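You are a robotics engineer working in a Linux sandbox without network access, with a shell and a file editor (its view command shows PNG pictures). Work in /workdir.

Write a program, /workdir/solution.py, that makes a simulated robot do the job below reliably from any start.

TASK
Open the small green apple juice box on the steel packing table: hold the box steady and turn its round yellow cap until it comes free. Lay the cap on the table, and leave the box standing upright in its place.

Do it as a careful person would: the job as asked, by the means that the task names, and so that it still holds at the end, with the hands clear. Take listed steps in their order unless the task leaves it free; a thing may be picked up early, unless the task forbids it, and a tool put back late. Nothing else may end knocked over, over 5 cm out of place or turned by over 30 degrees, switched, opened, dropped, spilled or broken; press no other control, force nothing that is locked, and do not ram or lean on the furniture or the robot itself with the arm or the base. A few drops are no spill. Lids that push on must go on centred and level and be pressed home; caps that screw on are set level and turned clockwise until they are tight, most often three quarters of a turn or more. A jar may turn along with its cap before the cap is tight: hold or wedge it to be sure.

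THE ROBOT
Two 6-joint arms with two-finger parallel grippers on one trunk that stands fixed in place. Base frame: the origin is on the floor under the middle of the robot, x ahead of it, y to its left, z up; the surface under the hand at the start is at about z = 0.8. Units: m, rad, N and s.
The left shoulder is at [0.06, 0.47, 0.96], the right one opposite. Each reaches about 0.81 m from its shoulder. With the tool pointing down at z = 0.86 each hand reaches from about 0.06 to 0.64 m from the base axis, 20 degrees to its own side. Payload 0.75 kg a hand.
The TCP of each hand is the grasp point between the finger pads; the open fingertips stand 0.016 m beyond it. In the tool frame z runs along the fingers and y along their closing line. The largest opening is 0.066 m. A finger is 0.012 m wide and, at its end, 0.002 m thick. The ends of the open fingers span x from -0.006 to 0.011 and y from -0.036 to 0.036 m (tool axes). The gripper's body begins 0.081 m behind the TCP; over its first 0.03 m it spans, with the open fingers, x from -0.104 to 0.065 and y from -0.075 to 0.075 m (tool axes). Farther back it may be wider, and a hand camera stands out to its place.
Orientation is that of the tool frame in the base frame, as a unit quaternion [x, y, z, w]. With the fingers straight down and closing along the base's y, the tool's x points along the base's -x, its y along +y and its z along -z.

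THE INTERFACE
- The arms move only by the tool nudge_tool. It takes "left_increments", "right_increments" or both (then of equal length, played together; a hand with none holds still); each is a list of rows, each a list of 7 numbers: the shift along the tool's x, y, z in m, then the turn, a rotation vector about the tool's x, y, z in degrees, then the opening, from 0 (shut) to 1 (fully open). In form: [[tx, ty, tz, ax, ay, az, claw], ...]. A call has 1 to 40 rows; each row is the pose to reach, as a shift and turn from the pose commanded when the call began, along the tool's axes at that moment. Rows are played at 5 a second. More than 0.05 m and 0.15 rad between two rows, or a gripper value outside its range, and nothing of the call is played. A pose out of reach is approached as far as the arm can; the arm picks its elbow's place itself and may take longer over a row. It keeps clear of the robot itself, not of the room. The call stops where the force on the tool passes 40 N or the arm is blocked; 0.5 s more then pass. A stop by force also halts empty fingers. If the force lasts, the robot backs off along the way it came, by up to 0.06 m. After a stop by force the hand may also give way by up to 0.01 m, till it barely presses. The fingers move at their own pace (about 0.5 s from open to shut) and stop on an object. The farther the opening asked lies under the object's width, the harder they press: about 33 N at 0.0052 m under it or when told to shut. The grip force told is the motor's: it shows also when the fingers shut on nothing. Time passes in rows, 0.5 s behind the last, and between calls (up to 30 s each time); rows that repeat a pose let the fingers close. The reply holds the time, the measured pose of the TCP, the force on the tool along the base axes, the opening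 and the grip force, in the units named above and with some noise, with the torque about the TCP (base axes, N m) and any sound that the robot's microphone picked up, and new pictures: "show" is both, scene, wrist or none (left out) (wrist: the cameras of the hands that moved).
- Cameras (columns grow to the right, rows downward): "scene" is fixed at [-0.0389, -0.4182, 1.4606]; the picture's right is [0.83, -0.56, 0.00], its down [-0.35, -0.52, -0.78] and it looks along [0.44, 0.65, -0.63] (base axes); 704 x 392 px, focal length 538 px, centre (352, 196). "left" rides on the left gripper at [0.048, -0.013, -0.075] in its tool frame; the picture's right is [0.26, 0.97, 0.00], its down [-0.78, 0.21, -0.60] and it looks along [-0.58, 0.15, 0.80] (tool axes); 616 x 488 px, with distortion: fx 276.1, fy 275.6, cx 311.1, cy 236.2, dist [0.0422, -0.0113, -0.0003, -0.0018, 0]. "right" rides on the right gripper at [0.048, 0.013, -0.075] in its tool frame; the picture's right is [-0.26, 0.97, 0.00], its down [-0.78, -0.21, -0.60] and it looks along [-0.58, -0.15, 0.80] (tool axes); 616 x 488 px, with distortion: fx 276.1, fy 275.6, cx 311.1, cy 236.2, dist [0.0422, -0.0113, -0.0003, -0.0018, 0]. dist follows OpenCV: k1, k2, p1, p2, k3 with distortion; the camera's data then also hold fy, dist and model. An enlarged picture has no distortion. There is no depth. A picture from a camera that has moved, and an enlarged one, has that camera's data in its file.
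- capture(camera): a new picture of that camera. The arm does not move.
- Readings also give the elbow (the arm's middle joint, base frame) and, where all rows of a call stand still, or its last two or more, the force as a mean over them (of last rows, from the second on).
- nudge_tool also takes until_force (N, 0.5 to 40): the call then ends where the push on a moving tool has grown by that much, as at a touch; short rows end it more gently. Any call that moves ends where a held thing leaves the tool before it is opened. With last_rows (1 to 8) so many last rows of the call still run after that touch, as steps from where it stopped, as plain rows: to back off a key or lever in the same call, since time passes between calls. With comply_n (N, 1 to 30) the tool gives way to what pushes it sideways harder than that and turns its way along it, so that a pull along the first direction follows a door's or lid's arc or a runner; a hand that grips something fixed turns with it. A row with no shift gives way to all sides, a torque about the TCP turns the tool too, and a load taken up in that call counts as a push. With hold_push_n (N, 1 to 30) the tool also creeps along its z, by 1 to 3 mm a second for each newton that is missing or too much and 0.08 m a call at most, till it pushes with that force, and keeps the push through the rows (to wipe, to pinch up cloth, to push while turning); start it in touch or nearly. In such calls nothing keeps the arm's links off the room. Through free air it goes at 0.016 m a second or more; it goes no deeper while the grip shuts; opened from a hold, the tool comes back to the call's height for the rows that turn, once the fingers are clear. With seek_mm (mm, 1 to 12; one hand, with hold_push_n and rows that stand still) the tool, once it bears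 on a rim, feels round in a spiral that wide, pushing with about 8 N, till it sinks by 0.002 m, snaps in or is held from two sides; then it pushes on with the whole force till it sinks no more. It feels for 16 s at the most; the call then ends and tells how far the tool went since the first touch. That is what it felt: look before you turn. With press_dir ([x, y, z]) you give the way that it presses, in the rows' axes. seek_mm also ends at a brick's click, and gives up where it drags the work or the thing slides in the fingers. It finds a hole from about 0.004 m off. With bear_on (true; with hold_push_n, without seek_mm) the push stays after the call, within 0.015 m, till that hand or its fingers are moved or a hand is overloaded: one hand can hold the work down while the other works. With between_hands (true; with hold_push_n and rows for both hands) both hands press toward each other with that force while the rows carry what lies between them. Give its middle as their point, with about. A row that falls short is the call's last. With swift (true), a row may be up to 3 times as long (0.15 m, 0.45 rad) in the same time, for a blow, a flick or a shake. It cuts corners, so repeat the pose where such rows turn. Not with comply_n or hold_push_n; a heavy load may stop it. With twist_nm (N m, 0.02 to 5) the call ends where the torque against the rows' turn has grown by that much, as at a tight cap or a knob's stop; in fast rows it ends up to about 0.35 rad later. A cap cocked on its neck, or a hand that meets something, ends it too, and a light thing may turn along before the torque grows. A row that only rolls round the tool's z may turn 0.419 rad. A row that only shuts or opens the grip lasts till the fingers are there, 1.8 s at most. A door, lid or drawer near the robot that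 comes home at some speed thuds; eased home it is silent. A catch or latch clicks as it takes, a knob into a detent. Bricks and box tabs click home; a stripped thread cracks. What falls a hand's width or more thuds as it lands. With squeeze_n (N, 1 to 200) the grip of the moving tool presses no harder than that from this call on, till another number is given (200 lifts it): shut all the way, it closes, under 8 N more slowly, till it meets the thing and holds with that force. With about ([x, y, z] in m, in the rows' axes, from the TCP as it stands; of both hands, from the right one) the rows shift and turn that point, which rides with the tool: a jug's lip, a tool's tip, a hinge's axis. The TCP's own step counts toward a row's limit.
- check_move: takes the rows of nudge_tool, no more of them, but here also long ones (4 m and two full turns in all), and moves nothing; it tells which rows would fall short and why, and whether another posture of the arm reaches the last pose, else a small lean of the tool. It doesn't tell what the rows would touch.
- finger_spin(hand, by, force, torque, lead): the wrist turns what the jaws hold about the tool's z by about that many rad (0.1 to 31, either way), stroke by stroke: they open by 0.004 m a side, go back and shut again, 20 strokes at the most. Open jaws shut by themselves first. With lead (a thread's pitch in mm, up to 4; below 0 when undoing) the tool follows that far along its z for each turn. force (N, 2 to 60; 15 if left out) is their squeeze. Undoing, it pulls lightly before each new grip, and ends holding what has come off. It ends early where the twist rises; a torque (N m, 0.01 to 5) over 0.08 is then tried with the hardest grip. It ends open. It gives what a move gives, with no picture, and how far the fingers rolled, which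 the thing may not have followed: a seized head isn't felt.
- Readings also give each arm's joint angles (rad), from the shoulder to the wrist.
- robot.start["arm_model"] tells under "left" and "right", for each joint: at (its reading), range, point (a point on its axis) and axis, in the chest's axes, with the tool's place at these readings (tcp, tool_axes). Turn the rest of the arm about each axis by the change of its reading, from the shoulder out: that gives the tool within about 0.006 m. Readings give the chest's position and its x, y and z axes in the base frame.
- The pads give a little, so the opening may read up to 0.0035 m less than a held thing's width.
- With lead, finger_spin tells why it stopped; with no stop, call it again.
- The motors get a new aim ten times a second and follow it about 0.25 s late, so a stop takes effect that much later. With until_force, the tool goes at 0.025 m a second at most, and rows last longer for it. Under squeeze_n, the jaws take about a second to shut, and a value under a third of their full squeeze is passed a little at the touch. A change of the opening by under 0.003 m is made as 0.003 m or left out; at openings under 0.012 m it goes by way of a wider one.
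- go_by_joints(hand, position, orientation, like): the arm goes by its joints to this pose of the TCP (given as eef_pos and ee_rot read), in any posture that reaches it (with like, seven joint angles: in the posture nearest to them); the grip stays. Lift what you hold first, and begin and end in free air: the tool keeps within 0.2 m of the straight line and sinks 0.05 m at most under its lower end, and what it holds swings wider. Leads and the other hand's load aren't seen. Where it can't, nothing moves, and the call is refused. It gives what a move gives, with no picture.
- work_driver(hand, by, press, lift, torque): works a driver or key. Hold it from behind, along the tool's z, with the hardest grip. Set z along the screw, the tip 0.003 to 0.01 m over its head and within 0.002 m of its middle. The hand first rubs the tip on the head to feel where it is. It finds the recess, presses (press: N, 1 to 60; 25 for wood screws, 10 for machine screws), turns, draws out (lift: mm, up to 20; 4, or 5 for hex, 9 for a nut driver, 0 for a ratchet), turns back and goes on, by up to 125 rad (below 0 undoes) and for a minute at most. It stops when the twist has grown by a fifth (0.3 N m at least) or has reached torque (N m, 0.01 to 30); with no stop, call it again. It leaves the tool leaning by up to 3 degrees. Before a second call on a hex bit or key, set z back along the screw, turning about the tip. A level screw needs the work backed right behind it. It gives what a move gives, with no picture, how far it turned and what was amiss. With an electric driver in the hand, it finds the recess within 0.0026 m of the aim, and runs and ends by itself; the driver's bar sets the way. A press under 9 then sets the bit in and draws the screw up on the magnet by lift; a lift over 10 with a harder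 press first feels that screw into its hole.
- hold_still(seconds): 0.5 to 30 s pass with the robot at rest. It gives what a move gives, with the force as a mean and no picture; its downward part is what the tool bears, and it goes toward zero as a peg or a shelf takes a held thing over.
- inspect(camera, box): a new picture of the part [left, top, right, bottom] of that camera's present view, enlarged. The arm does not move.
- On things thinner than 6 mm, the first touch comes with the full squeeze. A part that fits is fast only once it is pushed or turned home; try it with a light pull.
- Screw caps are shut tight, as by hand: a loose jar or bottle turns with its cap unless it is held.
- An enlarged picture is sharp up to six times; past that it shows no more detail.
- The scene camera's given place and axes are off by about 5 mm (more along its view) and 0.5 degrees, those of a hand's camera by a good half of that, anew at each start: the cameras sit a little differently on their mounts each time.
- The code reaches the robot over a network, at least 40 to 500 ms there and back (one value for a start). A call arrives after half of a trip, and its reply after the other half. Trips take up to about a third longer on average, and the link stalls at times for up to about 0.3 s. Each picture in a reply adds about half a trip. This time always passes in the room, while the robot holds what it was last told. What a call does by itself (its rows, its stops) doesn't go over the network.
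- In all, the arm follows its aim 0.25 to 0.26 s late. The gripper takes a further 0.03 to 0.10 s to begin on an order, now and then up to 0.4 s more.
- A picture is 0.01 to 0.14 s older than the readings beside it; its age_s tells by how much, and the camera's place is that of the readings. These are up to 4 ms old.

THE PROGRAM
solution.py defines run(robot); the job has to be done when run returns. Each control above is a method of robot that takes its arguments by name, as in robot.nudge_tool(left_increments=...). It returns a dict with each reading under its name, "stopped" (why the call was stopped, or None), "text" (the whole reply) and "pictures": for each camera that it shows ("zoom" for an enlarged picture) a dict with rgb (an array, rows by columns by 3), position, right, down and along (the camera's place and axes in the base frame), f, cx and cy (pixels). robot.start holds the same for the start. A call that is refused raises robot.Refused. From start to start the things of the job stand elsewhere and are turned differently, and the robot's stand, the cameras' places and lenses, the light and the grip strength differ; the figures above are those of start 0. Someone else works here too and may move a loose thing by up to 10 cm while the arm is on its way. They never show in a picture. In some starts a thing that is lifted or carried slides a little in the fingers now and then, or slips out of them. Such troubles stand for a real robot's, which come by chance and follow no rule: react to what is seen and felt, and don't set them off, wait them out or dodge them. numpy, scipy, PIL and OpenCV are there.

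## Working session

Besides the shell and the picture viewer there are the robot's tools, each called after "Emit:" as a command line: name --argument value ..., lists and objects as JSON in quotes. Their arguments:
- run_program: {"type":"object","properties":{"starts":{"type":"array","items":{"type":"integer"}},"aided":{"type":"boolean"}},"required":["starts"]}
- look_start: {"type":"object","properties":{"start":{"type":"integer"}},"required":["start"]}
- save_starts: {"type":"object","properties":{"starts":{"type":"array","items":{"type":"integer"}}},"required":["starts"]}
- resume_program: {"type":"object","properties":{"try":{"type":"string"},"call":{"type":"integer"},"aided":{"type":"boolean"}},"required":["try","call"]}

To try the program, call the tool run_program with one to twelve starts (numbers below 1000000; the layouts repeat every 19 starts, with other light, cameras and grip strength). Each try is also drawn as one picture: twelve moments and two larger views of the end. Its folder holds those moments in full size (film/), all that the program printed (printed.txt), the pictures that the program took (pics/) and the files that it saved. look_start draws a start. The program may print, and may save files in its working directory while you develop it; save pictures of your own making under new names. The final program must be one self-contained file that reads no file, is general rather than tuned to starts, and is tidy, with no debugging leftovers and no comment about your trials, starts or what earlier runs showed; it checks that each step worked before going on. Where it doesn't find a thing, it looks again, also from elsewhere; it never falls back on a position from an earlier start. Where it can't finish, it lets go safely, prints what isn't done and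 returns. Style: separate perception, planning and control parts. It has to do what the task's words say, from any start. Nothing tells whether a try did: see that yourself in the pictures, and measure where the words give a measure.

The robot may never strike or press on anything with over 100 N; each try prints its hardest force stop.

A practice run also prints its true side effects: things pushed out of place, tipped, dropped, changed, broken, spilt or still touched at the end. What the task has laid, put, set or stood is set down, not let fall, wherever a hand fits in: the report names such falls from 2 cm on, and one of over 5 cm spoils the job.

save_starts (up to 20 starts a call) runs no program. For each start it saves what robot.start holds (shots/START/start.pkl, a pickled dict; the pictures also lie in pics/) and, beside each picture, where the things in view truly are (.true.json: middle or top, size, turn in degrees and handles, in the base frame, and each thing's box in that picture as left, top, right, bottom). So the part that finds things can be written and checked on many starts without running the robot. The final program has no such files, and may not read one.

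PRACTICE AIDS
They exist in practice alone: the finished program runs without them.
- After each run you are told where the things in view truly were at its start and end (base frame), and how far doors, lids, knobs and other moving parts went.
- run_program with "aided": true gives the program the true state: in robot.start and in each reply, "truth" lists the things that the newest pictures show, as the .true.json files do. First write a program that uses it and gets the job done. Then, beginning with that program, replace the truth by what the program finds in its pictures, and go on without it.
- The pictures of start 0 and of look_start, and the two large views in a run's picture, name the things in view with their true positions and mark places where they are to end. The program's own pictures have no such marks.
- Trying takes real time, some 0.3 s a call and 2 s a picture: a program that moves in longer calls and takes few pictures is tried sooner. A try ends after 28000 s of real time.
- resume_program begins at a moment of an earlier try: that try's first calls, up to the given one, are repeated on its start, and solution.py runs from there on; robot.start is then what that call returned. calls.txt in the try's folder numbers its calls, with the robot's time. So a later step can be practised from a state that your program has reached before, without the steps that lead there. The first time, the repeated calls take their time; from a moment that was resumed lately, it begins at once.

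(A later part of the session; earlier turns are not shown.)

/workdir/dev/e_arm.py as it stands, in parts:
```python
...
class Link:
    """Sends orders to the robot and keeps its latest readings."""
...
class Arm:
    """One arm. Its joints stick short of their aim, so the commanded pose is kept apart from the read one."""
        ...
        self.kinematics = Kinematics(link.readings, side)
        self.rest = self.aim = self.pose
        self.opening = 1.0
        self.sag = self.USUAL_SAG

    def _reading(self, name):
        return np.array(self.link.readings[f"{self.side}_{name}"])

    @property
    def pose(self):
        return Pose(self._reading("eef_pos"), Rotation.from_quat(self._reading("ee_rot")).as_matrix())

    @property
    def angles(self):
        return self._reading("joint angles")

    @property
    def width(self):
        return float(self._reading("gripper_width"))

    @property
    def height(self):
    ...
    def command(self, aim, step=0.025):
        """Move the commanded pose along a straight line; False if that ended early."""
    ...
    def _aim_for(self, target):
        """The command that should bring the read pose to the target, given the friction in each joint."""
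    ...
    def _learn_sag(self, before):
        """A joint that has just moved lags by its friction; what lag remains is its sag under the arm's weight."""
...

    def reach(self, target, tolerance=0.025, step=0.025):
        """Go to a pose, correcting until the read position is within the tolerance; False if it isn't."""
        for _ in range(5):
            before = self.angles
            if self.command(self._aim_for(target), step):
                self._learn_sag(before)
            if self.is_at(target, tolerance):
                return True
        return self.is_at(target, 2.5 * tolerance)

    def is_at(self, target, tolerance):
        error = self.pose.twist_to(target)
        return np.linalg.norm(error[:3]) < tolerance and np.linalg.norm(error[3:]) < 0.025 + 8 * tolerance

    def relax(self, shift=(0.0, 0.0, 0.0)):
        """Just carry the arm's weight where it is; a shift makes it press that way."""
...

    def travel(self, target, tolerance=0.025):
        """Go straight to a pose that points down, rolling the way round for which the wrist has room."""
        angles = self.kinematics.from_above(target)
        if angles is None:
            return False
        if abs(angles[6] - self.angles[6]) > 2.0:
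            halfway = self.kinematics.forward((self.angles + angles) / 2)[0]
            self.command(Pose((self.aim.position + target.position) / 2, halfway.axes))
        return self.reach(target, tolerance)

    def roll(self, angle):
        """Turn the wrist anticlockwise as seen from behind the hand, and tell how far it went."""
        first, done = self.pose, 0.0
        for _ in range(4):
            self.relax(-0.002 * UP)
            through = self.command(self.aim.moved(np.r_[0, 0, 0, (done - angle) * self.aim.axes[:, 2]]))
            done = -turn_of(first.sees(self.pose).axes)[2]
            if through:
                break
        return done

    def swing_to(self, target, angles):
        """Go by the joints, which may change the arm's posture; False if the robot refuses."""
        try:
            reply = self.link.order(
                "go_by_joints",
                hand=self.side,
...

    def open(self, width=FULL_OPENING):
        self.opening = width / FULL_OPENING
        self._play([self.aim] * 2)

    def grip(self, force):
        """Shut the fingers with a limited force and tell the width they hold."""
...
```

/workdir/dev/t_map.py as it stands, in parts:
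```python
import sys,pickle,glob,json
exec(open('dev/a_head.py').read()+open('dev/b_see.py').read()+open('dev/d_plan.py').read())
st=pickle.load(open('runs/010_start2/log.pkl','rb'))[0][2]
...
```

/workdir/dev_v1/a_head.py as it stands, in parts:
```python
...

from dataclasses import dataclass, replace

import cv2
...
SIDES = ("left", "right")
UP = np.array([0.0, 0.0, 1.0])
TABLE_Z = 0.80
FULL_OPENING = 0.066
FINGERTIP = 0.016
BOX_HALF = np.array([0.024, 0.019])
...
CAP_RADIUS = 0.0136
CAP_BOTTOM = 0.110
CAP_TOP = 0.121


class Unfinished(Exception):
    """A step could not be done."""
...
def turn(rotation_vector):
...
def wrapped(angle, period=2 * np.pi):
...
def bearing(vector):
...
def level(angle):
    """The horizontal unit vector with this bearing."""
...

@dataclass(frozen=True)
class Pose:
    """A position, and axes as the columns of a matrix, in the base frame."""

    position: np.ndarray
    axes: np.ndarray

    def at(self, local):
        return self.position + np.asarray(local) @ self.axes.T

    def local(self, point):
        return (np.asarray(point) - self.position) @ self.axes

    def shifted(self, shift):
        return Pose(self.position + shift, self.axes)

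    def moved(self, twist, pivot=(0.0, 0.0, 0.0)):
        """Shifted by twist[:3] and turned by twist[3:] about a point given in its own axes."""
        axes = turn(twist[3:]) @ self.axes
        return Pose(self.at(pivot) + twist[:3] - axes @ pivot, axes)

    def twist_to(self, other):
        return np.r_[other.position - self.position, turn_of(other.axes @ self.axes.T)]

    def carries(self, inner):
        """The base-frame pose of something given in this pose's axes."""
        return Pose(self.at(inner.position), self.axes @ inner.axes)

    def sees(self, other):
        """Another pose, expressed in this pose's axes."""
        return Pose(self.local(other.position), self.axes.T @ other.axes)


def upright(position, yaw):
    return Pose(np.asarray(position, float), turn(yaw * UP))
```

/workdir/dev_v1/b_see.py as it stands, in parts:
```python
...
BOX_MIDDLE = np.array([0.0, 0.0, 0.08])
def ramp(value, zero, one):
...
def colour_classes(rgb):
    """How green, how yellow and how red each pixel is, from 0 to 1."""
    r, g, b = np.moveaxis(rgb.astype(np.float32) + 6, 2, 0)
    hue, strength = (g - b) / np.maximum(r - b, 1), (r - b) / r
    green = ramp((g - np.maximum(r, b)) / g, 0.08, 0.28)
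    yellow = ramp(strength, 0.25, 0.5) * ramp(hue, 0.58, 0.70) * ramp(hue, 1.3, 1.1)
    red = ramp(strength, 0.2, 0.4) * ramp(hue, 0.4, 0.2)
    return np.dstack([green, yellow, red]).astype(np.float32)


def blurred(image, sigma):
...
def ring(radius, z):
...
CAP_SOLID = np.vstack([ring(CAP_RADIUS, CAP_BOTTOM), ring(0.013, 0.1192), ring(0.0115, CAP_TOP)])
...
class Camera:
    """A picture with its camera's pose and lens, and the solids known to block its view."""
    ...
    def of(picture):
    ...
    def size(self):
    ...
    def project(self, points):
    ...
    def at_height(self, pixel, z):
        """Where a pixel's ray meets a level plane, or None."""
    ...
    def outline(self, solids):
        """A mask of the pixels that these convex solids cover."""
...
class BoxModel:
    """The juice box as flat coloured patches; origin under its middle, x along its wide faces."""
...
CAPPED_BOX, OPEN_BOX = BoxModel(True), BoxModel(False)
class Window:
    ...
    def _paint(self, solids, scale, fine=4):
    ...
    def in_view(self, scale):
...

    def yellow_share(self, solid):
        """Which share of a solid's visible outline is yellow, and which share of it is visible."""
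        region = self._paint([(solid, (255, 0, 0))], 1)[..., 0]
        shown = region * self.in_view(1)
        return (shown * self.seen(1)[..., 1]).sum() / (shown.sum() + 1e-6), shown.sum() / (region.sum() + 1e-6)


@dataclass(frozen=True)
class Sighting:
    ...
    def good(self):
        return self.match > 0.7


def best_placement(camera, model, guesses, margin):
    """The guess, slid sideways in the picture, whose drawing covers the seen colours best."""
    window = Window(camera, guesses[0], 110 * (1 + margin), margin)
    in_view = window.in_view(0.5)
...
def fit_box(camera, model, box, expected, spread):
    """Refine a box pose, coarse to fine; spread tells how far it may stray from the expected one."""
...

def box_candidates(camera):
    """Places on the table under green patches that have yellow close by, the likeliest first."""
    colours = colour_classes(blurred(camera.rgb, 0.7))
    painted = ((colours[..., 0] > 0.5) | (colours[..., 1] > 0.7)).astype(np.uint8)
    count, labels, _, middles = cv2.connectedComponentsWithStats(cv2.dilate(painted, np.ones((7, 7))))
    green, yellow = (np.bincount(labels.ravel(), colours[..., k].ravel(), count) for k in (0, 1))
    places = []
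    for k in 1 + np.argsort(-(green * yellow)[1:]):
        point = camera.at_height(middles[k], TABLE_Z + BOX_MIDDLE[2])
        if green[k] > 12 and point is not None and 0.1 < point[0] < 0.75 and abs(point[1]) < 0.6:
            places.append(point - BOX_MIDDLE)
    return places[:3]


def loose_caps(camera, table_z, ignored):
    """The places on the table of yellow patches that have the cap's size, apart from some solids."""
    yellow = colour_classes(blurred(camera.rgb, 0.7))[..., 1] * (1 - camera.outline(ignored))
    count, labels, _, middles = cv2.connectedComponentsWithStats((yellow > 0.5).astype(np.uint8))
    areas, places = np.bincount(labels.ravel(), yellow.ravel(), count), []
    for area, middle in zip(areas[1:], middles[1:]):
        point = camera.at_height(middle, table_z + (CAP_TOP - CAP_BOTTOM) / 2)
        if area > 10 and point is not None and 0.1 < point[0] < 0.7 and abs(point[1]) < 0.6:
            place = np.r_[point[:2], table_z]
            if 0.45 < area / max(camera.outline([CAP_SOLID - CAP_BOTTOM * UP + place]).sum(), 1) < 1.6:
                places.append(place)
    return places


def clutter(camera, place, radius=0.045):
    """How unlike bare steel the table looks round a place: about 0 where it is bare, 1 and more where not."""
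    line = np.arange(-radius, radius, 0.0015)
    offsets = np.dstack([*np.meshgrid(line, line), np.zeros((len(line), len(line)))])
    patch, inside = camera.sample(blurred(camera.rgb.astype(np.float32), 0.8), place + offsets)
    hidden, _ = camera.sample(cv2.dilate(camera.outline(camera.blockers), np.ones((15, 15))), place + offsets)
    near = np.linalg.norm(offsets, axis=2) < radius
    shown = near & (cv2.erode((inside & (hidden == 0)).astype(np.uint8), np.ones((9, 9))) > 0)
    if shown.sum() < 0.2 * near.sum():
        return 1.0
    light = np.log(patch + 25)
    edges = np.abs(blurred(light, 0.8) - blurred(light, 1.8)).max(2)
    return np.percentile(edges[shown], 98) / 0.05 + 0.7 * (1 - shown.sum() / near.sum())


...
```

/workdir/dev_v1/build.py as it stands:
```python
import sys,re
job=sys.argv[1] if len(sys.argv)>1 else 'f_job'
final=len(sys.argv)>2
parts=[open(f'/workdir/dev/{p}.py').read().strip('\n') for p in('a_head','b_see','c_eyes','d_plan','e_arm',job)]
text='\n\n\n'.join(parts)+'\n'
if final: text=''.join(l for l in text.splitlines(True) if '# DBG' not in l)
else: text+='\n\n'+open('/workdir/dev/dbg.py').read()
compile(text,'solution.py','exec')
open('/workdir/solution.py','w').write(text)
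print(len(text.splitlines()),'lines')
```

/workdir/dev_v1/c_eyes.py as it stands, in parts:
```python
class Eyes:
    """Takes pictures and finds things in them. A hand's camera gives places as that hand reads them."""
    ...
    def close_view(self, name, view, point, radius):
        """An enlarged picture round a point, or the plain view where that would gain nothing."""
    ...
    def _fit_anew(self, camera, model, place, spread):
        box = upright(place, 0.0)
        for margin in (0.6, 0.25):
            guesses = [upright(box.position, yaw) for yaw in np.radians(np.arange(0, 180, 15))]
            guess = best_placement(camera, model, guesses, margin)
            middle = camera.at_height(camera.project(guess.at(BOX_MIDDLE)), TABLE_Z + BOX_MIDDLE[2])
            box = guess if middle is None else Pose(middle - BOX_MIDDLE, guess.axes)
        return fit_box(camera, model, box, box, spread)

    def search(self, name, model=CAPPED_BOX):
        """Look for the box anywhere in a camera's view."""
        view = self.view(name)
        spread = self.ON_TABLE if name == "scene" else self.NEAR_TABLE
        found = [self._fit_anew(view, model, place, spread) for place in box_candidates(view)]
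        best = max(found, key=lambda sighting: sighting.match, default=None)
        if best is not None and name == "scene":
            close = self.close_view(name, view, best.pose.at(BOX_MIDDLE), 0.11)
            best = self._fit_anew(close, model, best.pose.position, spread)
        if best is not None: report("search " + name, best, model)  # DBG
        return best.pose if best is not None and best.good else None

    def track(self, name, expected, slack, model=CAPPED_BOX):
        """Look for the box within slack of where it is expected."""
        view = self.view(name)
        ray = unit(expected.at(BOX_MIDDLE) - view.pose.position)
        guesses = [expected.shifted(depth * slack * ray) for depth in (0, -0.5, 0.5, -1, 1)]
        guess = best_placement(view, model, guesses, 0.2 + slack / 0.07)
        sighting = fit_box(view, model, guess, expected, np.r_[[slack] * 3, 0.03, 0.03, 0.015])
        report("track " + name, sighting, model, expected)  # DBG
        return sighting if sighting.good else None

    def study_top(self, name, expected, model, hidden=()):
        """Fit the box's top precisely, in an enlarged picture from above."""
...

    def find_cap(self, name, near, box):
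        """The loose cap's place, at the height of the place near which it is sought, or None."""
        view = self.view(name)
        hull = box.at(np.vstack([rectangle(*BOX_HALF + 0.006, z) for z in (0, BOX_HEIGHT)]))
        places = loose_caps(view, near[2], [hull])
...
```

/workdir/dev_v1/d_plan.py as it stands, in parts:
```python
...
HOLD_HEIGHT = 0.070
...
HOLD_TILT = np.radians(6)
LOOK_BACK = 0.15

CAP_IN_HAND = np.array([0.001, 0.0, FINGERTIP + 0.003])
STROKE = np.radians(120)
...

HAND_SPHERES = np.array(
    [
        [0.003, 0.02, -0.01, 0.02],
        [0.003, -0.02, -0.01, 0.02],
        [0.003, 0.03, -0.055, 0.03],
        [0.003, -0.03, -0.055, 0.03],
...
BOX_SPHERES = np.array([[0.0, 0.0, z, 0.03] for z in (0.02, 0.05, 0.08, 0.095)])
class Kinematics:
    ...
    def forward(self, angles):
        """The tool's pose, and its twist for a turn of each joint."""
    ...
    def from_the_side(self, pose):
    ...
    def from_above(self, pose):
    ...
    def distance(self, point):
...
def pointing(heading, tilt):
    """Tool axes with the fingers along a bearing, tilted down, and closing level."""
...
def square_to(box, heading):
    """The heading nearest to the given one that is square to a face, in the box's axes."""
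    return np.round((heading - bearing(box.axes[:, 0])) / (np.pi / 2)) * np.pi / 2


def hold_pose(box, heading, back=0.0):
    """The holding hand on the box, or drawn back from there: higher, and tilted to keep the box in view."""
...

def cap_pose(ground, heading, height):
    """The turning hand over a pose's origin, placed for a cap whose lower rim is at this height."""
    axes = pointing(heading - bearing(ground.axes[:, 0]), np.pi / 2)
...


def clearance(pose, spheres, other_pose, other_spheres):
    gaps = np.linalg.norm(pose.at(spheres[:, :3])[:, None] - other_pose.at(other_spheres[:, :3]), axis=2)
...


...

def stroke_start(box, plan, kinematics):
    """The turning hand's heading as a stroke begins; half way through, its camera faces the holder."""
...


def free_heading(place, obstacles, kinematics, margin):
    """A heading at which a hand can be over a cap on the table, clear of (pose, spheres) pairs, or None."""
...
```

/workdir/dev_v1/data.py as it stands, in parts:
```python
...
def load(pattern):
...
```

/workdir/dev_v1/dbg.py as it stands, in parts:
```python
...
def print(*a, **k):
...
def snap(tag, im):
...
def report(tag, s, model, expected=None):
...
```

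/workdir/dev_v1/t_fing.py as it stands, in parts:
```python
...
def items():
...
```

```bash
cd /workdir; python3 - <<'E'
p='dev/a_head.py'; s=open(p).read()
s=s.replace("from dataclasses import dataclass, replace\n","from contextlib import suppress\nfrom dataclasses import dataclass, replace\n")
s=s.replace("CAP_TOP = 0.121\n","CAP_TOP = 0.121\nCAP_MIDDLE = (CAP_BOTTOM + CAP_TOP) / 2\n")
s=s.replace('''def upright(position, yaw):''','''def upright(position, yaw=0.0):''')
s=s.replace('''    def at(self, local):
''','''    @property
    def yaw(self):
        return bearing(self.axes[:, 0])

    def at(self, local):
''',1)
open(p,'w').write(s)

p='dev/b_see.py'; s=open(p).read()
s=s.replace('''    yellow = ramp(strength, 0.25, 0.5) * ramp(hue, 0.58, 0.70) * ramp(hue, 1.3, 1.1)
''','''    overexposed = ramp(np.minimum(r, g), 240, 258)
    yellow = ramp(strength * (1 + 0.7 * overexposed), 0.25, 0.5) * ramp(hue, 0.56, 0.68) * ramp(hue, 1.3, 1.1)
''')
old=s[s.index('    def yellow_share'):s.index('@dataclass(frozen=True)\nclass Sighting')]
s=s.replace(old,'''    def yellow_share(self, solid):
        """Which share of a solid's outline is yellow, as far as it is in view."""
        shown = self._paint([(solid, (255, 0, 0))], 1)[..., 0] * self.in_view(1)
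        return (shown * self.seen(1)[..., 1]).sum() / (shown.sum() + 1e-6)


''')
s=s.replace('''        return self.match > 0.7
''','''        return self.match > 0.7

    @property
    def capped(self):
        return self.window.yellow_share(self.pose.at(CAP_SOLID)) > 0.4
''')
old=s[s.index('def loose_caps'):s.index('def clutter')]
s=s.replace(old,'''@dataclass(frozen=True)
class LooseCap:
    """The cap on the table, flat or on its rim; size and misfit compare its outline with the drawn one."""

    place: np.ndarray
    axis: np.ndarray
    size: float
    misfit: float

    @property
    def flat(self):
        return self.axis[2] > 0.5

    @property
    def good(self):
        return 0.8 < self.size < 1.25 and self.misfit < 0.06


def fit_cap(camera, outline):
    """The cap whose widths in all directions fit an outline best, or None if that isn't over the table."""
    directions = ring(1, 0)[:, :2]
    centre = 2 * (outline @ directions.T).max(0) @ directions / len(directions)
    widths, fits = np.ptp(outline @ directions.T, axis=0) + 1, []
    for axis in (UP, *map(level, np.radians(np.arange(0, 180, 5)))):
        height = CAP_TOP - CAP_MIDDLE if axis is UP else CAP_RADIUS
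        middle = camera.at_height(centre, TABLE_Z + height)
        if middle is None or not within_work_area(middle):
            return None
        solid = Pose(middle, turn(np.pi / 2 * np.cross(UP, axis))).at(CAP_SOLID - CAP_MIDDLE * UP)
        ratios = widths / np.ptp(camera.project(solid) @ directions.T, axis=0)
        fits.append(LooseCap(middle - height * UP, axis, ratios.mean(), ratios.std() / ratios.mean()))
    return min(fits, key=lambda cap: cap.misfit - 0.025 * cap.flat)


def loose_caps(camera):
    """A cap fitted to each yellow patch that is roughly of a cap's size."""
    yellow = colour_classes(blurred(camera.rgb, 0.7))[..., 1] > 0.35
    mask = cv2.morphologyEx(yellow.astype(np.uint8), cv2.MORPH_OPEN, np.ones((3, 3)))
    outlines = cv2.findContours(mask, cv2.RETR_EXTERNAL, cv2.CHAIN_APPROX_SIMPLE)[0]
    caps = [fit_cap(camera, outline[:, 0]) for outline in outlines if cv2.contourArea(outline) > 30]
    return [cap for cap in caps if cap is not None and 0.6 < cap.size < 1.4]


''')
s=s.replace('''def box_candidates(camera):''','''def within_work_area(point):
    return 0.1 < point[0] < 0.72 and abs(point[1]) < 0.7


def box_candidates(camera):''')
s=s.replace("point is not None and 0.1 < point[0] < 0.75 and abs(point[1]) < 0.6:","point is not None and within_work_area(point):")
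open(p,'w').write(s)

p='dev/c_eyes.py'; s=open(p).read()
old=s[s.index('    def search'):s.index('    def track')]
s=s.replace(old,'''    def search(self, name, models=(CAPPED_BOX,)):
        """Look for the box anywhere in a camera's view."""
        view = self.view(name)
        spread = self.ON_TABLE if name == "scene" else self.NEAR_TABLE

        def best_of(camera, places):
            found = [self._fit_anew(camera, model, place, spread) for place in places for model in models]
            return max(found, key=lambda sighting: sighting.match, default=None)

        best = best_of(view, box_candidates(view))
        if best is not None:
            best = best_of(self.close_view(name, view, best.pose.at(BOX_MIDDLE), 0.11), [best.pose.position])
        if best is not None: report("search %s capped %s" % (name, best.capped), best, CAPPED_BOX if best.capped else OPEN_BOX)  # DBG
        return best if best is not None and best.good else None

''')
s=s.replace("box = upright(place, 0.0)","box = upright(place)")
s=s.replace("def track(self, name, expected, slack, model=CAPPED_BOX):","def track(self, name, expected, slack):")
s=s.replace("best_placement(view, model, guesses, 0.2 + slack / 0.07)","best_placement(view, CAPPED_BOX, guesses, 0.2 + slack / 0.07)")
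s=s.replace("fit_box(view, model, guess, expected, np.r_[[slack]","fit_box(view, CAPPED_BOX, guess, expected, np.r_[[slack]")
s=s.replace('report("track " + name, sighting, model, expected)','report("track " + name, sighting, CAPPED_BOX, expected)')
old=s[s.index('    def find_cap'):]
s=s.replace(old,'''    def find_cap(self, name, near, radius):
        """Look for the loose cap on the table within a radius of a place, the nearest patches first."""
        view = self.view(name)
        patches = sorted(loose_caps(view), key=lambda cap: np.linalg.norm(cap.place - near))
        snap("cap " + name, view.rgb); print("patches", name, [(c.place * 1e3, round(float(c.size), 2), round(float(c.misfit), 3)) for c in patches], "near", near * 1e3)  # DBG
        for patch in patches[:4]:
            if np.linalg.norm(patch.place - near) < radius:
                close = self.close_view(name, view, patch.place + 0.01 * UP, 0.04)
                for cap in loose_caps(close):
                    snap("cap %.2f %.3f %d" % (cap.size, cap.misfit, cap.flat), close.rgb); print("cap", cap.place * 1e3, cap.axis, "size %.2f misfit %.3f" % (cap.size, cap.misfit))  # DBG
                    if cap.good and np.linalg.norm(cap.place - patch.place) < 0.02:
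                        return cap
        return None
''')
open(p,'w').write(s)

p='dev/d_plan.py'; s=open(p).read()
old=s[s.index('CAP_IN_HAND ='):s.index('HAND_SPHERES =')]
s=s.replace(old,'''CAP_IN_HAND = np.array([0.001, 0.0, FINGERTIP - 0.0025])
HELD_CAP_HULL = np.vstack([ring(CAP_RADIUS + 0.003, z) for z in (0.004, 0.024)])
OVER_BOX = CAP_MIDDLE + 0.035
STROKE = np.radians(120)
THREAD_TURN = np.radians(270)
THREAD_LIFT = 0.003
LEAN = np.radians(40)

''')
s=s.replace("heading - bearing(box.axes[:, 0])","heading - box.yaw")
old=s[s.index('def cap_pose'):s.index('def clearance')]
s=s.replace(old,'''def cap_pose(ground, heading, height, lean=0.0):
    """A hand that points down, or leans back, placed for a cap whose middle is this high over a pose's origin."""
    axes = pointing(heading - ground.yaw, np.pi / 2 - lean)
    return ground.carries(Pose(height * UP - axes @ CAP_IN_HAND, axes))


''')
old=s[s.index('@dataclass(frozen=True)\nclass Plan'):s.index('def stroke_start')]
s=s.replace(old,'''@dataclass(frozen=True)
class Plan:
    """Who holds and who turns, the holder's heading, and its shift of a box that the turner cannot reach."""

    holder: str
    turner: str
    heading: float
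    shift: np.ndarray


def shift_into_reach(box, kinematics):
    """The shortest shift toward an arm after which its hand can hover over the cap, or None."""
    outward = kinematics.outward(box.position)
    for length in np.arange(0, 0.13, 0.025):
        shift = -length * level(outward)
        if kinematics.from_above(cap_pose(box.shifted(shift), outward, OVER_BOX)) is not None:
            return shift
    return None


def hold_plans(box, kinematics):
    """Feasible plans, the best first: the nearer arm turns, the other comes from the near side, its wrist straight."""
    ranked = []
    for holder, turner in (SIDES, SIDES[::-1]):
        shift = shift_into_reach(box, kinematics[turner])
        if shift is None:
            continue
        for heading in wrapped(box.yaw + np.arange(4) * np.pi / 2):
            aside = abs(wrapped(heading - 0.9 * kinematics[holder].outward(box.position)))
            look = hold_pose(box, heading, LOOK_BACK)
            poses = look, hold_pose(box, heading), hold_pose(box.shifted(shift), heading)
            if aside < 1.3 and all(kinematics[holder].from_the_side(pose) is not None for pose in poses):
                cost = aside + 8 * kinematics[turner].distance(box.position) + 4 * max(0.0, look.position[0] - 0.38)
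                ranked.append((cost + 20 * np.linalg.norm(shift), Plan(holder, turner, heading, shift)))
    return [plan for _, plan in sorted(ranked, key=lambda item: item[0])]


''')
old=s[s.index('def free_heading'):]
s=s.replace(old,'''def free_heading(place, lean, obstacles, margin, kinematics, axis=None):
    """A heading for a hand at a cap on the table that clears the (pose, spheres) obstacles, or None.

    For a cap on its rim, only the two headings along its axis will do.
    """
    outward = kinematics.outward(place)
    headings = outward + np.radians(np.arange(0, 360, 20)) if axis is None else bearing(axis) + np.array([0, np.pi])
    for heading in sorted(headings, key=lambda heading: abs(wrapped(heading - outward))):
        low, high = (cap_pose(upright(place), heading, height, lean) for height in (0.005, OVER_BOX))
        if all(clearance(low, HAND_SPHERES, *obstacle) > margin for obstacle in obstacles):
            if all(kinematics.from_above(pose) is not None for pose in (low, high)):
                return heading
    return None


def cap_places(box, kinematics, view):
    """Places for the cap on an arm's side of the box; first those that look bare and are close by."""
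    side, ranked = np.sign(kinematics.shoulder[1]), []
    for x in (0.31, 0.35, 0.39):
        for aside in (0.14, 0.17, 0.21, 0.25):
            place = np.array([x, box.position[1] + side * aside, TABLE_Z])
            ranked.append((clutter(view, place) + 4 * aside + 4 * abs(x - 0.35), place))
    return [place for _, place in sorted(ranked, key=lambda item: item[0])]
''')
open(p,'w').write(s)

p='dev/e_arm.py'; s=open(p).read()
old=s[s.index('    def reach(self'):s.index('    def is_at')]
s=s.replace(old,'''    def reach(self, target, tolerance=0.025, step=0.025):
        """Go to a pose, correcting until the read position is within the tolerance; False if it stays well off."""
        stops = 0
        for _ in range(5):
            before = self.angles
            if self.command(self._aim_for(target), step):
                self._learn_sag(before)
            else:
                stops += 1
            if self.is_at(target, tolerance) or stops == 3:
                break
        return self.is_at(target, 2.5 * tolerance)

''')
old=s[s.index('    def travel(self'):s.index('    def roll(self')]
s=s.replace(old,'''    def travel(self, target, tolerance=0.025):
        """Go straight to a pose that points down, rolling the way round for which the wrist has room."""
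        angles = self.kinematics.from_above(target.shifted(-0.04 * level(self.kinematics.outward(target.position))))
        if angles is not None and abs(angles[6] - self.angles[6]) > 2.0:
            halfway = self.kinematics.forward((self.angles + angles) / 2)[0]
            self.command(Pose((self.aim.position + target.position) / 2, halfway.axes))
        return self.reach(target, tolerance)

    def rise_to(self, height):
        return self.height > height - 0.015 or self.reach(self.pose.shifted((height - self.height) * UP))

    def touch_down(self):
        """Sink in small steps until the hand bears on something; False if it never does or loses what it holds."""
        free, width, stalled = self.upward_force, self.width, 0
        for _ in range(50):
            height = self.height
            self.command(self.aim.shifted(-0.004 * UP))
            stalled = stalled + 1 if height - self.height < 0.0015 else 0
            if self.width < width - 0.005:
                return False
            if stalled and self.upward_force > max(free, 6) + 6 or stalled > 3:
                self.relax()
                return True
        return False

''')
s=s.replace('''    def open(self, width=FULL_OPENING):''','''    def go_home(self):
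        """Rise over the box's height and return to the pose in which the arm began."""
        if self.is_at(self.rest, 0.03):
            return True
        if self.pose.axes[2, 2] < -0.6:
            self.rise_to(TABLE_Z + OVER_BOX + FINGERTIP)
            return self.travel(self.rest)
        self.rise_to(TABLE_Z + SWING_HEIGHT)
        return self.swing_to(self.rest, self.kinematics.angles)

    def open(self, width=FULL_OPENING):''')
open(p,'w').write(s)
p='dev/d_plan.py'; s=open(p).read()
s=s.replace("LOOK_BACK = 0.15\n","LOOK_BACK = 0.15\nSWING_HEIGHT = 0.19\n")
open(p,'w').write(s)
E
cat > dev/f_job.py <<'E'
class Job:
    """Looks at how things stand and does what is still missing, checking each step before the next."""

    BOX_SQUEEZE, CAP_SQUEEZE = 16, 35
    ROUND_CAP = 0.046
    ROUNDS, MOST_STROKES = 7, 8
    SURVEY_SHIFTS = (0.0, 0.0, 0.0), (-0.09, 0.13, 0.0), (0.04, 0.22, 0.0), (0.0, -0.03, -0.06)

    def __init__(self, robot):
        self.link = Link(robot)
        self.arms = {side: Arm(self.link, side) for side in SIDES}
        self.eyes = Eyes(robot, self.arms)
        self.plan = self.holder = self.turner = None
        self.box = self.box_from_above = self.box_place = self.cap_place = None
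        self.held_at, self.way_back, self.turned = None, [], 0.0

    def do(self):
        for _ in range(self.ROUNDS):
            capped = self.find_box()
            if capped:
                self.open_box()
            elif self.cap_lies_as_laid():
                self.check_box_place()
                return
            else:
                self.lay_fallen_cap()
            self.withdraw()
        raise Unfinished("the cap is still on the box" if capped else "the cap is not laid flat on the table")

    # Looking

    def look_around(self, look):
        """Try each camera; where none shows the thing, move both hands and try again."""
        found = None
        for shift in self.SURVEY_SHIFTS:
            for arm in self.arms.values():
                post = arm.rest.shifted(np.multiply(shift, [1, np.sign(arm.kinematics.shoulder[1]), 1]))
                if not arm.is_at(post, 0.03):
                    arm.travel(post)
            found = next(filter(None, map(look, ("scene", *SIDES))), None)
            if found is not None:
                break
        self.withdraw()
        return found

    def find_box(self):
        """Find where the box stands, and tell whether its cap is on."""
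        models = (CAPPED_BOX, OPEN_BOX) if self.turned else (CAPPED_BOX,)
        seen = self.look_around(lambda name: self.eyes.search(name, models))
        if seen is None:
            raise Unfinished("the box is not seen standing on the table")
        self.box = upright(np.r_[seen.pose.at(BOX_MIDDLE)[:2], TABLE_Z], seen.pose.yaw)
        if not self.turned:
            self.box_place = self.box
        return seen.capped or not self.turned

    def cap_lies_as_laid(self):
        if self.cap_place is None:
            return False
        cap = self.look_around(lambda name: self.eyes.find_cap(name, self.cap_place, 0.06))
        return cap is not None and cap.flat

    def check_box_place(self):
        off = self.box_place.sees(self.box)
        print("box off", off.position * 1e3, np.degrees(wrapped(off.yaw, np.pi)))  # DBG
        if np.linalg.norm(off.position) > 0.05 or abs(wrapped(off.yaw, np.pi)) > np.radians(30):
            raise Unfinished("the box is open, but out of its place")

    # Holding the box

    def open_box(self):
        self.swing_in()
        if self.close_in() and self.grip_box():
            places = cap_places(self.box, self.turner.kinematics, self.eyes.view(self.turner.side))
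            if self.unscrew():
                self.lay_cap(self.turner, places)

    def swing_in(self):
        for plan in hold_plans(self.box, {side: arm.kinematics for side, arm in self.arms.items()}):
            holder, look = self.arms[plan.holder], hold_pose(self.box, plan.heading, LOOK_BACK)
            high = Pose(np.r_[look.position[:2], TABLE_Z + SWING_HEIGHT], look.axes)
            print(plan)  # DBG
            if holder.swing_to(high, holder.kinematics.from_the_side(look)):
                self.plan, self.holder, self.turner = plan, holder, self.arms[plan.turner]
                return
            holder.go_home()
        raise Unfinished("the hands cannot get at the box")

    def close_in(self):
        """Bring the open fingers round the box, looking again on the way; False if it isn't where it was."""
        holder, heading, box = self.holder, self.plan.heading, self.box
        again = self.eyes.search("scene")
        if again is not None and np.linalg.norm(again.pose.position - box.position) > 0.03:
            return False
        for back, slack in ((LOOK_BACK, 0.05), (0.09, 0.015), (0.05, 0.008)):
            self.way_back.append(hold_pose(box, heading, back))
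            if not holder.reach(self.way_back[-1], 0.007):
                return False
            seen = self.eyes.track(holder.side, box, slack)
            if seen is None or np.linalg.norm(seen.pose.at(BOX_MIDDLE) - box.at(BOX_MIDDLE)) > 0.01 + slack:
                return False
            box = seen.pose
        ok = holder.reach(hold_pose(box, heading), 0.0025, step=0.015)  # DBG
        print("box in hand", holder.pose.local(box.at(HOLD_HEIGHT * UP)) * 1e3)  # DBG
        return ok  # DBG
        return holder.reach(hold_pose(box, heading), 0.0025, step=0.015)

    def grip_box(self):
        holder, shift = self.holder, self.plan.shift
        across = 2 * BOX_HALF[np.argmax(abs(self.box.axes.T @ holder.pose.axes[:, 1])[:2])]
        holder.relax()
        if abs(holder.grip(self.BOX_SQUEEZE) - across) > 0.008:
            return False
        self.held_at = holder.pose
        if shift.any() and not holder.reach(self.held_at.shifted(shift), 0.004, step=0.01):
            return False
        self.box = self.box.shifted(shift)
        return holder.relax(-0.018 * UP)

    def keep_box_down(self):
        holder = self.holder
        for _ in range(3):
            if holder.height > self.held_at.position[2] + 0.0015 and holder.aim.position[2] > holder.height - 0.03:
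                holder.command(holder.aim.shifted(-0.005 * UP))

    def let_go_of_box(self):
        holder = self.holder
        if self.held_at is not None:
            if self.plan.shift.any():
                holder.reach(self.held_at, 0.004, step=0.01)
            self.keep_box_down()
            holder.relax(-0.006 * UP)
        holder.open()
        self.held_at = None
        while self.way_back:
            holder.reach(self.way_back.pop(), step=0.015)

    # Unscrewing

    @staticmethod
    def holds_cap(arm):
        return abs(arm.width - 2 * CAP_RADIUS + 0.001) < 0.0035

    def unscrew(self):
        """Turn the cap stroke by stroke until it lifts off; False if it isn't in the hand in the end."""
        turner = self.turner
        heading = stroke_start(self.box, self.plan, turner.kinematics)
        if not self.hover(heading):
            return False
        for _ in range(self.MOST_STROKES):
            lift = THREAD_LIFT * min(self.turned / THREAD_TURN, 1.0)
            if not self.sight_cap(heading, lift):
                return False
            if self.grip_cap(heading, lift):
                self.turned += turner.roll(STROKE)
                if self.turned > 1.1 * THREAD_TURN and self.pull_cap():
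                    return self.holds_cap(turner)
            turner.relax()
            turner.open(self.ROUND_CAP)
            self.keep_box_down()
        raise Unfinished("the cap does not come free")

    def hover(self, heading):
        turner = self.turner
        turner.open(self.ROUND_CAP)
        for look in turner.kinematics.outward(self.box.position) + np.array([0.0, 0.6, -0.6]):
            turner.travel(cap_pose(self.box, look, OVER_BOX + 0.06).shifted(-0.08 * level(look)))
            seen = self.eyes.track(turner.side, self.box, 0.04)
            if seen is not None and turner.travel(cap_pose(seen.pose, heading, OVER_BOX + 0.005), 0.008):
                seen = self.eyes.study_top(turner.side, seen.pose, CAPPED_BOX)
                if seen is not None:
                    self.box_from_above = seen.pose
                    return True
        return False

    def sight_cap(self, heading, lift):
        """Put the open fingers round the cap for a new stroke, and see exactly where it is."""
        turner, box = self.turner, self.box_from_above
        for above in (0.004, 0.025):
            turner.reach(cap_pose(box, heading, CAP_MIDDLE + lift + above), 0.006)
            seen = self.eyes.study_top(turner.side, box, BoxModel(cap_lift=lift))
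            if seen is not None and seen.capped:
                self.box_from_above = box.shifted(seen.pose.at(CAP_MIDDLE * UP) - box.at(CAP_MIDDLE * UP))
                return True
        return False

    def grip_cap(self, heading, lift):
        if not self.turner.reach(cap_pose(self.box_from_above, heading, CAP_MIDDLE + lift), 0.0015):
            return False
        self.turner.grip(self.CAP_SQUEEZE)
        print("cap in hand", self.turner.pose.local(self.box_from_above.at((CAP_MIDDLE + lift) * UP)) * 1e3)  # DBG
        return self.holds_cap(self.turner)

    def pull_cap(self):
        """Lift the cap gently; if the box tries to come along, put it down again and tell False."""
        turner, holder, box = self.turner, self.holder, self.box_from_above
        before, held = turner.pose, holder.height
        for rise in (0.010, 0.020, 0.032):
            turner.reach(before.shifted(rise * UP), step=0.006)
            print("pull", (turner.height - before.position[2]) * 1e3, (holder.height - held) * 1e3)  # DBG
            if not self.holds_cap(turner):
                return True
            if holder.height - held > 0.003 or turner.height < before.position[2] + rise - 0.012:
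                break
        else:
            seen = self.eyes.study_top(turner.side, box, OPEN_BOX, [turner.pose.at(HELD_CAP_HULL)])
            if not self.holds_cap(turner) or seen is not None and seen.pose.position[2] < box.position[2] + 0.012:
                return True
        turner.reach(before, 0.002, step=0.006)
        return False

    # Laying the cap

    def obstacles(self, arm):
        other = next(other for other in self.arms.values() if other is not arm)
        return (self.box, BOX_SPHERES), (other.pose, HAND_SPHERES)

    def lay_cap(self, arm, places, lean=0.0):
        """Set the cap down at the first place where it meets the table itself, unless it slips out on the way."""
        for place in places:
            heading = free_heading(place, lean, self.obstacles(arm), 0.03, arm.kinematics)
            if heading is None:
                continue
            high, low = (cap_pose(upright(place), heading, height, lean) for height in (OVER_BOX, 0.028))
            steps = lambda: arm.rise_to(high.position[2]), lambda: arm.travel(high), lambda: arm.reach(low, 0.008)
            down = all(step() and self.holds_cap(arm) for step in (*steps, arm.touch_down))
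            if not self.holds_cap(arm):
                return
            cap = arm.pose.at(CAP_IN_HAND)
            print("laid at", cap * 1e3, down)  # DBG
            if down and cap[2] < TABLE_Z + 0.017:
                arm.open(self.ROUND_CAP)
                self.cap_place = np.r_[cap[:2], TABLE_Z]
                return
        raise Unfinished("no free place was found for the cap")

    def lay_fallen_cap(self):
        """Pick the cap up from the table and lay it properly; one that stands on its rim is tipped over for that."""
        self.cap_place = None
        cap = self.look_around(lambda name: self.eyes.find_cap(name, self.box.position, np.inf))
        if cap is None:
            raise Unfinished("the cap slipped away and is not seen on the table")
        arm = min(self.arms.values(), key=lambda arm: arm.kinematics.distance(cap.place))
        places = cap_places(self.box, arm.kinematics, self.eyes.view(arm.side))
        outward = arm.kinematics.outward(cap.place)
        arm.travel(cap_pose(upright(cap.place), outward, OVER_BOX + 0.01).shifted(-0.01 * level(outward)))
        cap = self.eyes.find_cap(arm.side, cap.place, 0.05) or cap
        for lean in (0.0, LEAN):
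            axis = None if cap.flat else cap.axis
            heading = free_heading(cap.place, lean, self.obstacles(arm), 0.005, arm.kinematics, axis)
            print("pick", lean, heading)  # DBG
            if heading is not None:
                if self.pick_up(arm, cap, heading, lean):
                    self.lay_cap(arm, places, lean if cap.flat else LEAN - lean)
                return
        raise Unfinished("the cap slipped out and lies on the table where no hand can take it up again")

    def pick_up(self, arm, cap, heading, lean):
        if not arm.travel(cap_pose(upright(cap.place), heading, OVER_BOX, lean)):
            return False
        for height, radius in ((0.06, 0.04), (0.04, 0.02)):
            arm.reach(cap_pose(upright(cap.place), heading, height, lean), 0.005)
            cap = self.eyes.find_cap(arm.side, cap.place, radius)
            if cap is None:
                return False
        arm.open(self.ROUND_CAP)
        if not arm.reach(cap_pose(upright(cap.place), heading, 0.016, lean), 0.002) or not arm.touch_down():
            return False
        arm.grip(self.CAP_SQUEEZE)
        return self.holds_cap(arm)

    # Letting go

    def withdraw(self):
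        """Let go of everything without letting it fall, and take both hands home."""
        holder = self.holder if self.way_back else None
        for arm in self.arms.values():
            if arm is not holder:
                if self.holds_cap(arm):
                    arm.touch_down()
                if arm.opening < 0.5:
                    arm.open(self.ROUND_CAP)
                arm.go_home()
                if arm.opening < 1:
                    arm.open()
        if holder is not None:
            self.let_go_of_box()
        if not all([arm.go_home() for arm in self.arms.values()]):
            raise Unfinished("a hand cannot get back")


def run(robot):
    job = Job(robot)
    try:
        job.do()
        print("Done: the box stands open in its place and its cap lies on the table.")
    except (Unfinished, robot.Refused) as reason:
        with suppress(Unfinished, robot.Refused):
            job.withdraw()
        print(f"Not done: {reason}.")
E
python3 dev/build.py
cat > dev/t_cap.py <<'E'
import sys,pickle,glob,re
exec(open('dev/a_head.py').read()+open('dev/b_see.py').read())
np.set_printoptions(precision=0,suppress=True,linewidth=200)
for d in sorted(glob.glob('runs/01[01]_*')):
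    L=pickle.load(open(d+'/log.pkl','rb')); txt=open(d+'/debug.txt').read()
    m=re.search(r'caps (\w+) .*? near \[(.*?)\]',txt,re.S); side=m.group(1); near=np.array(m.group(2).split(),float)/1e3
    pic=[r for n,k,r in L if n=='capture' and k['camera']==side][-1]['pictures'][side]
    print(d[5:],' | '.join('%s %s %.2f %.3f %s'%((c.place-near)[:2]*1e3,'flat' if c.flat else 'rim',c.size,c.misfit,'GOOD' if c.good else '') for c in loose_caps(Camera.of(pic))))
E
OMP_NUM_THREADS=1 timeout 300 python3 dev/t_cap.py
```

```text
1340 lines
010_start11 [1. 1.] flat 0.93 0.008 GOOD
010_start14 [-1. -6.] flat 1.00 0.007 GOOD
010_start15 [237.   1.] flat 0.96 0.045 GOOD | [-3.  1.] flat 0.95 0.005 GOOD
010_start16 [223. -26.] flat 1.17 0.067  | [-36. 153.] flat 0.71 0.251  | [ 6. -7.] flat 0.96 0.010 GOOD
010_start17 [ 137. -237.] flat 0.78 0.103  | [2. 1.] flat 0.99 0.006 GOOD
010_start18 [192. -56.] flat 0.99 0.070  | [ 87. 215.] flat 0.86 0.093  | [-5. -0.] flat 1.00 0.009 GOOD
010_start2 [0. 3.] flat 1.03 0.008 GOOD
010_start3 [ 130. -210.] flat 0.64 0.168  | [-2.  1.] flat 0.98 0.012 GOOD
010_start4 [ 326. -447.] rim 1.02 0.119  | [ 319. -246.] flat 0.78 0.235  | [3. 0.] flat 1.01 0.007 GOOD
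010_start5 [1. 4.] flat 0.95 0.010 GOOD
010_start7 [217.  16.] flat 1.08 0.049 GOOD | [-1. -7.] flat 0.99 0.008 GOOD
010_start8 [2. 6.] flat 0.98 0.008 GOOD
011_start101 [4. 4.] flat 0.97 0.009 GOOD
011_start102 [210.  20.] flat 1.07 0.039 GOOD | [ 3. -5.] flat 1.00 0.010 GOOD
011_start103 [ 304. -529.] flat 0.69 0.149  | [4. 6.] flat 1.02 0.008 GOOD
011_start104 [215.  -9.] flat 1.11 0.065  | [-3. -2.] flat 1.01 0.007 GOOD
011_start105 [-1.  2.] flat 1.04 0.006 GOOD
011_start106 [-2. -4.] flat 0.99 0.008 GOOD
011_start107 [-2. -1.] flat 0.99 0.007 GOOD
011_start108 [ 14. 212.] rim 0.80 0.285  | [ 1. -7.] flat 0.97 0.006 GOOD
011_start109 [  7. 188.] rim 1.04 0.102  | [-2. -1.] flat 0.96 0.007 GOOD
011_start110 [238.  -5.] rim 0.83 0.050 GOOD | [-5. -1.] flat 0.99 0.008 GOOD
011_start111 [274. 143.] rim 0.87 0.153  | [214. -16.] rim 0.85 0.050 GOOD | [-38. 161.] flat 0.80 0.277  | [ 6. -6.] flat 0.98 0.009 GOOD
011_start112 [ 131. -225.] flat 0.85 0.156  | [ 100. -179.] flat 0.76 0.101  | [-1.  2.] flat 0.95 0.008 GOOD
```

```bash
cd /workdir; ls; ls dev; wc -l dev/*.py; cat dev/build.py
```

```text
dev
dev_v1
pics
runs
shots
solution.py
start0
a_head.py
b_see.py
build.py
c_eyes.py
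d_plan.py
data.py
dbg.py
e_arm.py
f_job.py
fit0.py
kin.py
m1.py
m2.py
mont.py
p1.py
p2.py
p3.py
probe_lib.py
t_cap.py
t_col.py
t_fing.py
t_fit.py
t_fric.py
t_map.py
t_reach.py
t_see.py
t_servo.py
t_shape.py
t_shape2.py
t_shape3.py
t_stiff.py
t_sum.py
    99 dev/a_head.py
   416 dev/b_see.py
    10 dev/build.py
    91 dev/c_eyes.py
   179 dev/d_plan.py
    10 dev/data.py
    53 dev/dbg.py
   194 dev/e_arm.py
   300 dev/f_job.py
   143 dev/fit0.py
    25 dev/kin.py
    41 dev/m1.py
    45 dev/m2.py
    12 dev/mont.py
    27 dev/p1.py
    30 dev/p2.py
    43 dev/p3.py
    49 dev/probe_lib.py
     8 dev/t_cap.py
    17 dev/t_col.py
    51 dev/t_fing.py
    14 dev/t_fit.py
    14 dev/t_fric.py
    11 dev/t_map.py
    19 dev/t_reach.py
    27 dev/t_see.py
    27 dev/t_servo.py
    44 dev/t_shape.py
    48 dev/t_shape2.py
    45 dev/t_shape3.py
    17 dev/t_stiff.py
    16 dev/t_sum.py
  2125 total
import sys,re
job=sys.argv[1] if len(sys.argv)>1 else 'f_job'
final=len(sys.argv)>2
parts=[open(f'/workdir/dev/{p}.py').read().strip('\n') for p in('a_head','b_see','c_eyes','d_plan','e_arm',job)]
text='\n\n\n'.join(parts)+'\n'
if final: text=''.join(l for l in text.splitlines(True) if '# DBG' not in l)
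else: text+='\n\n'+open('/workdir/dev/dbg.py').read()
compile(text,'solution.py','exec')
open('/workdir/solution.py','w').write(text)
print(len(text.splitlines()),'lines')
```

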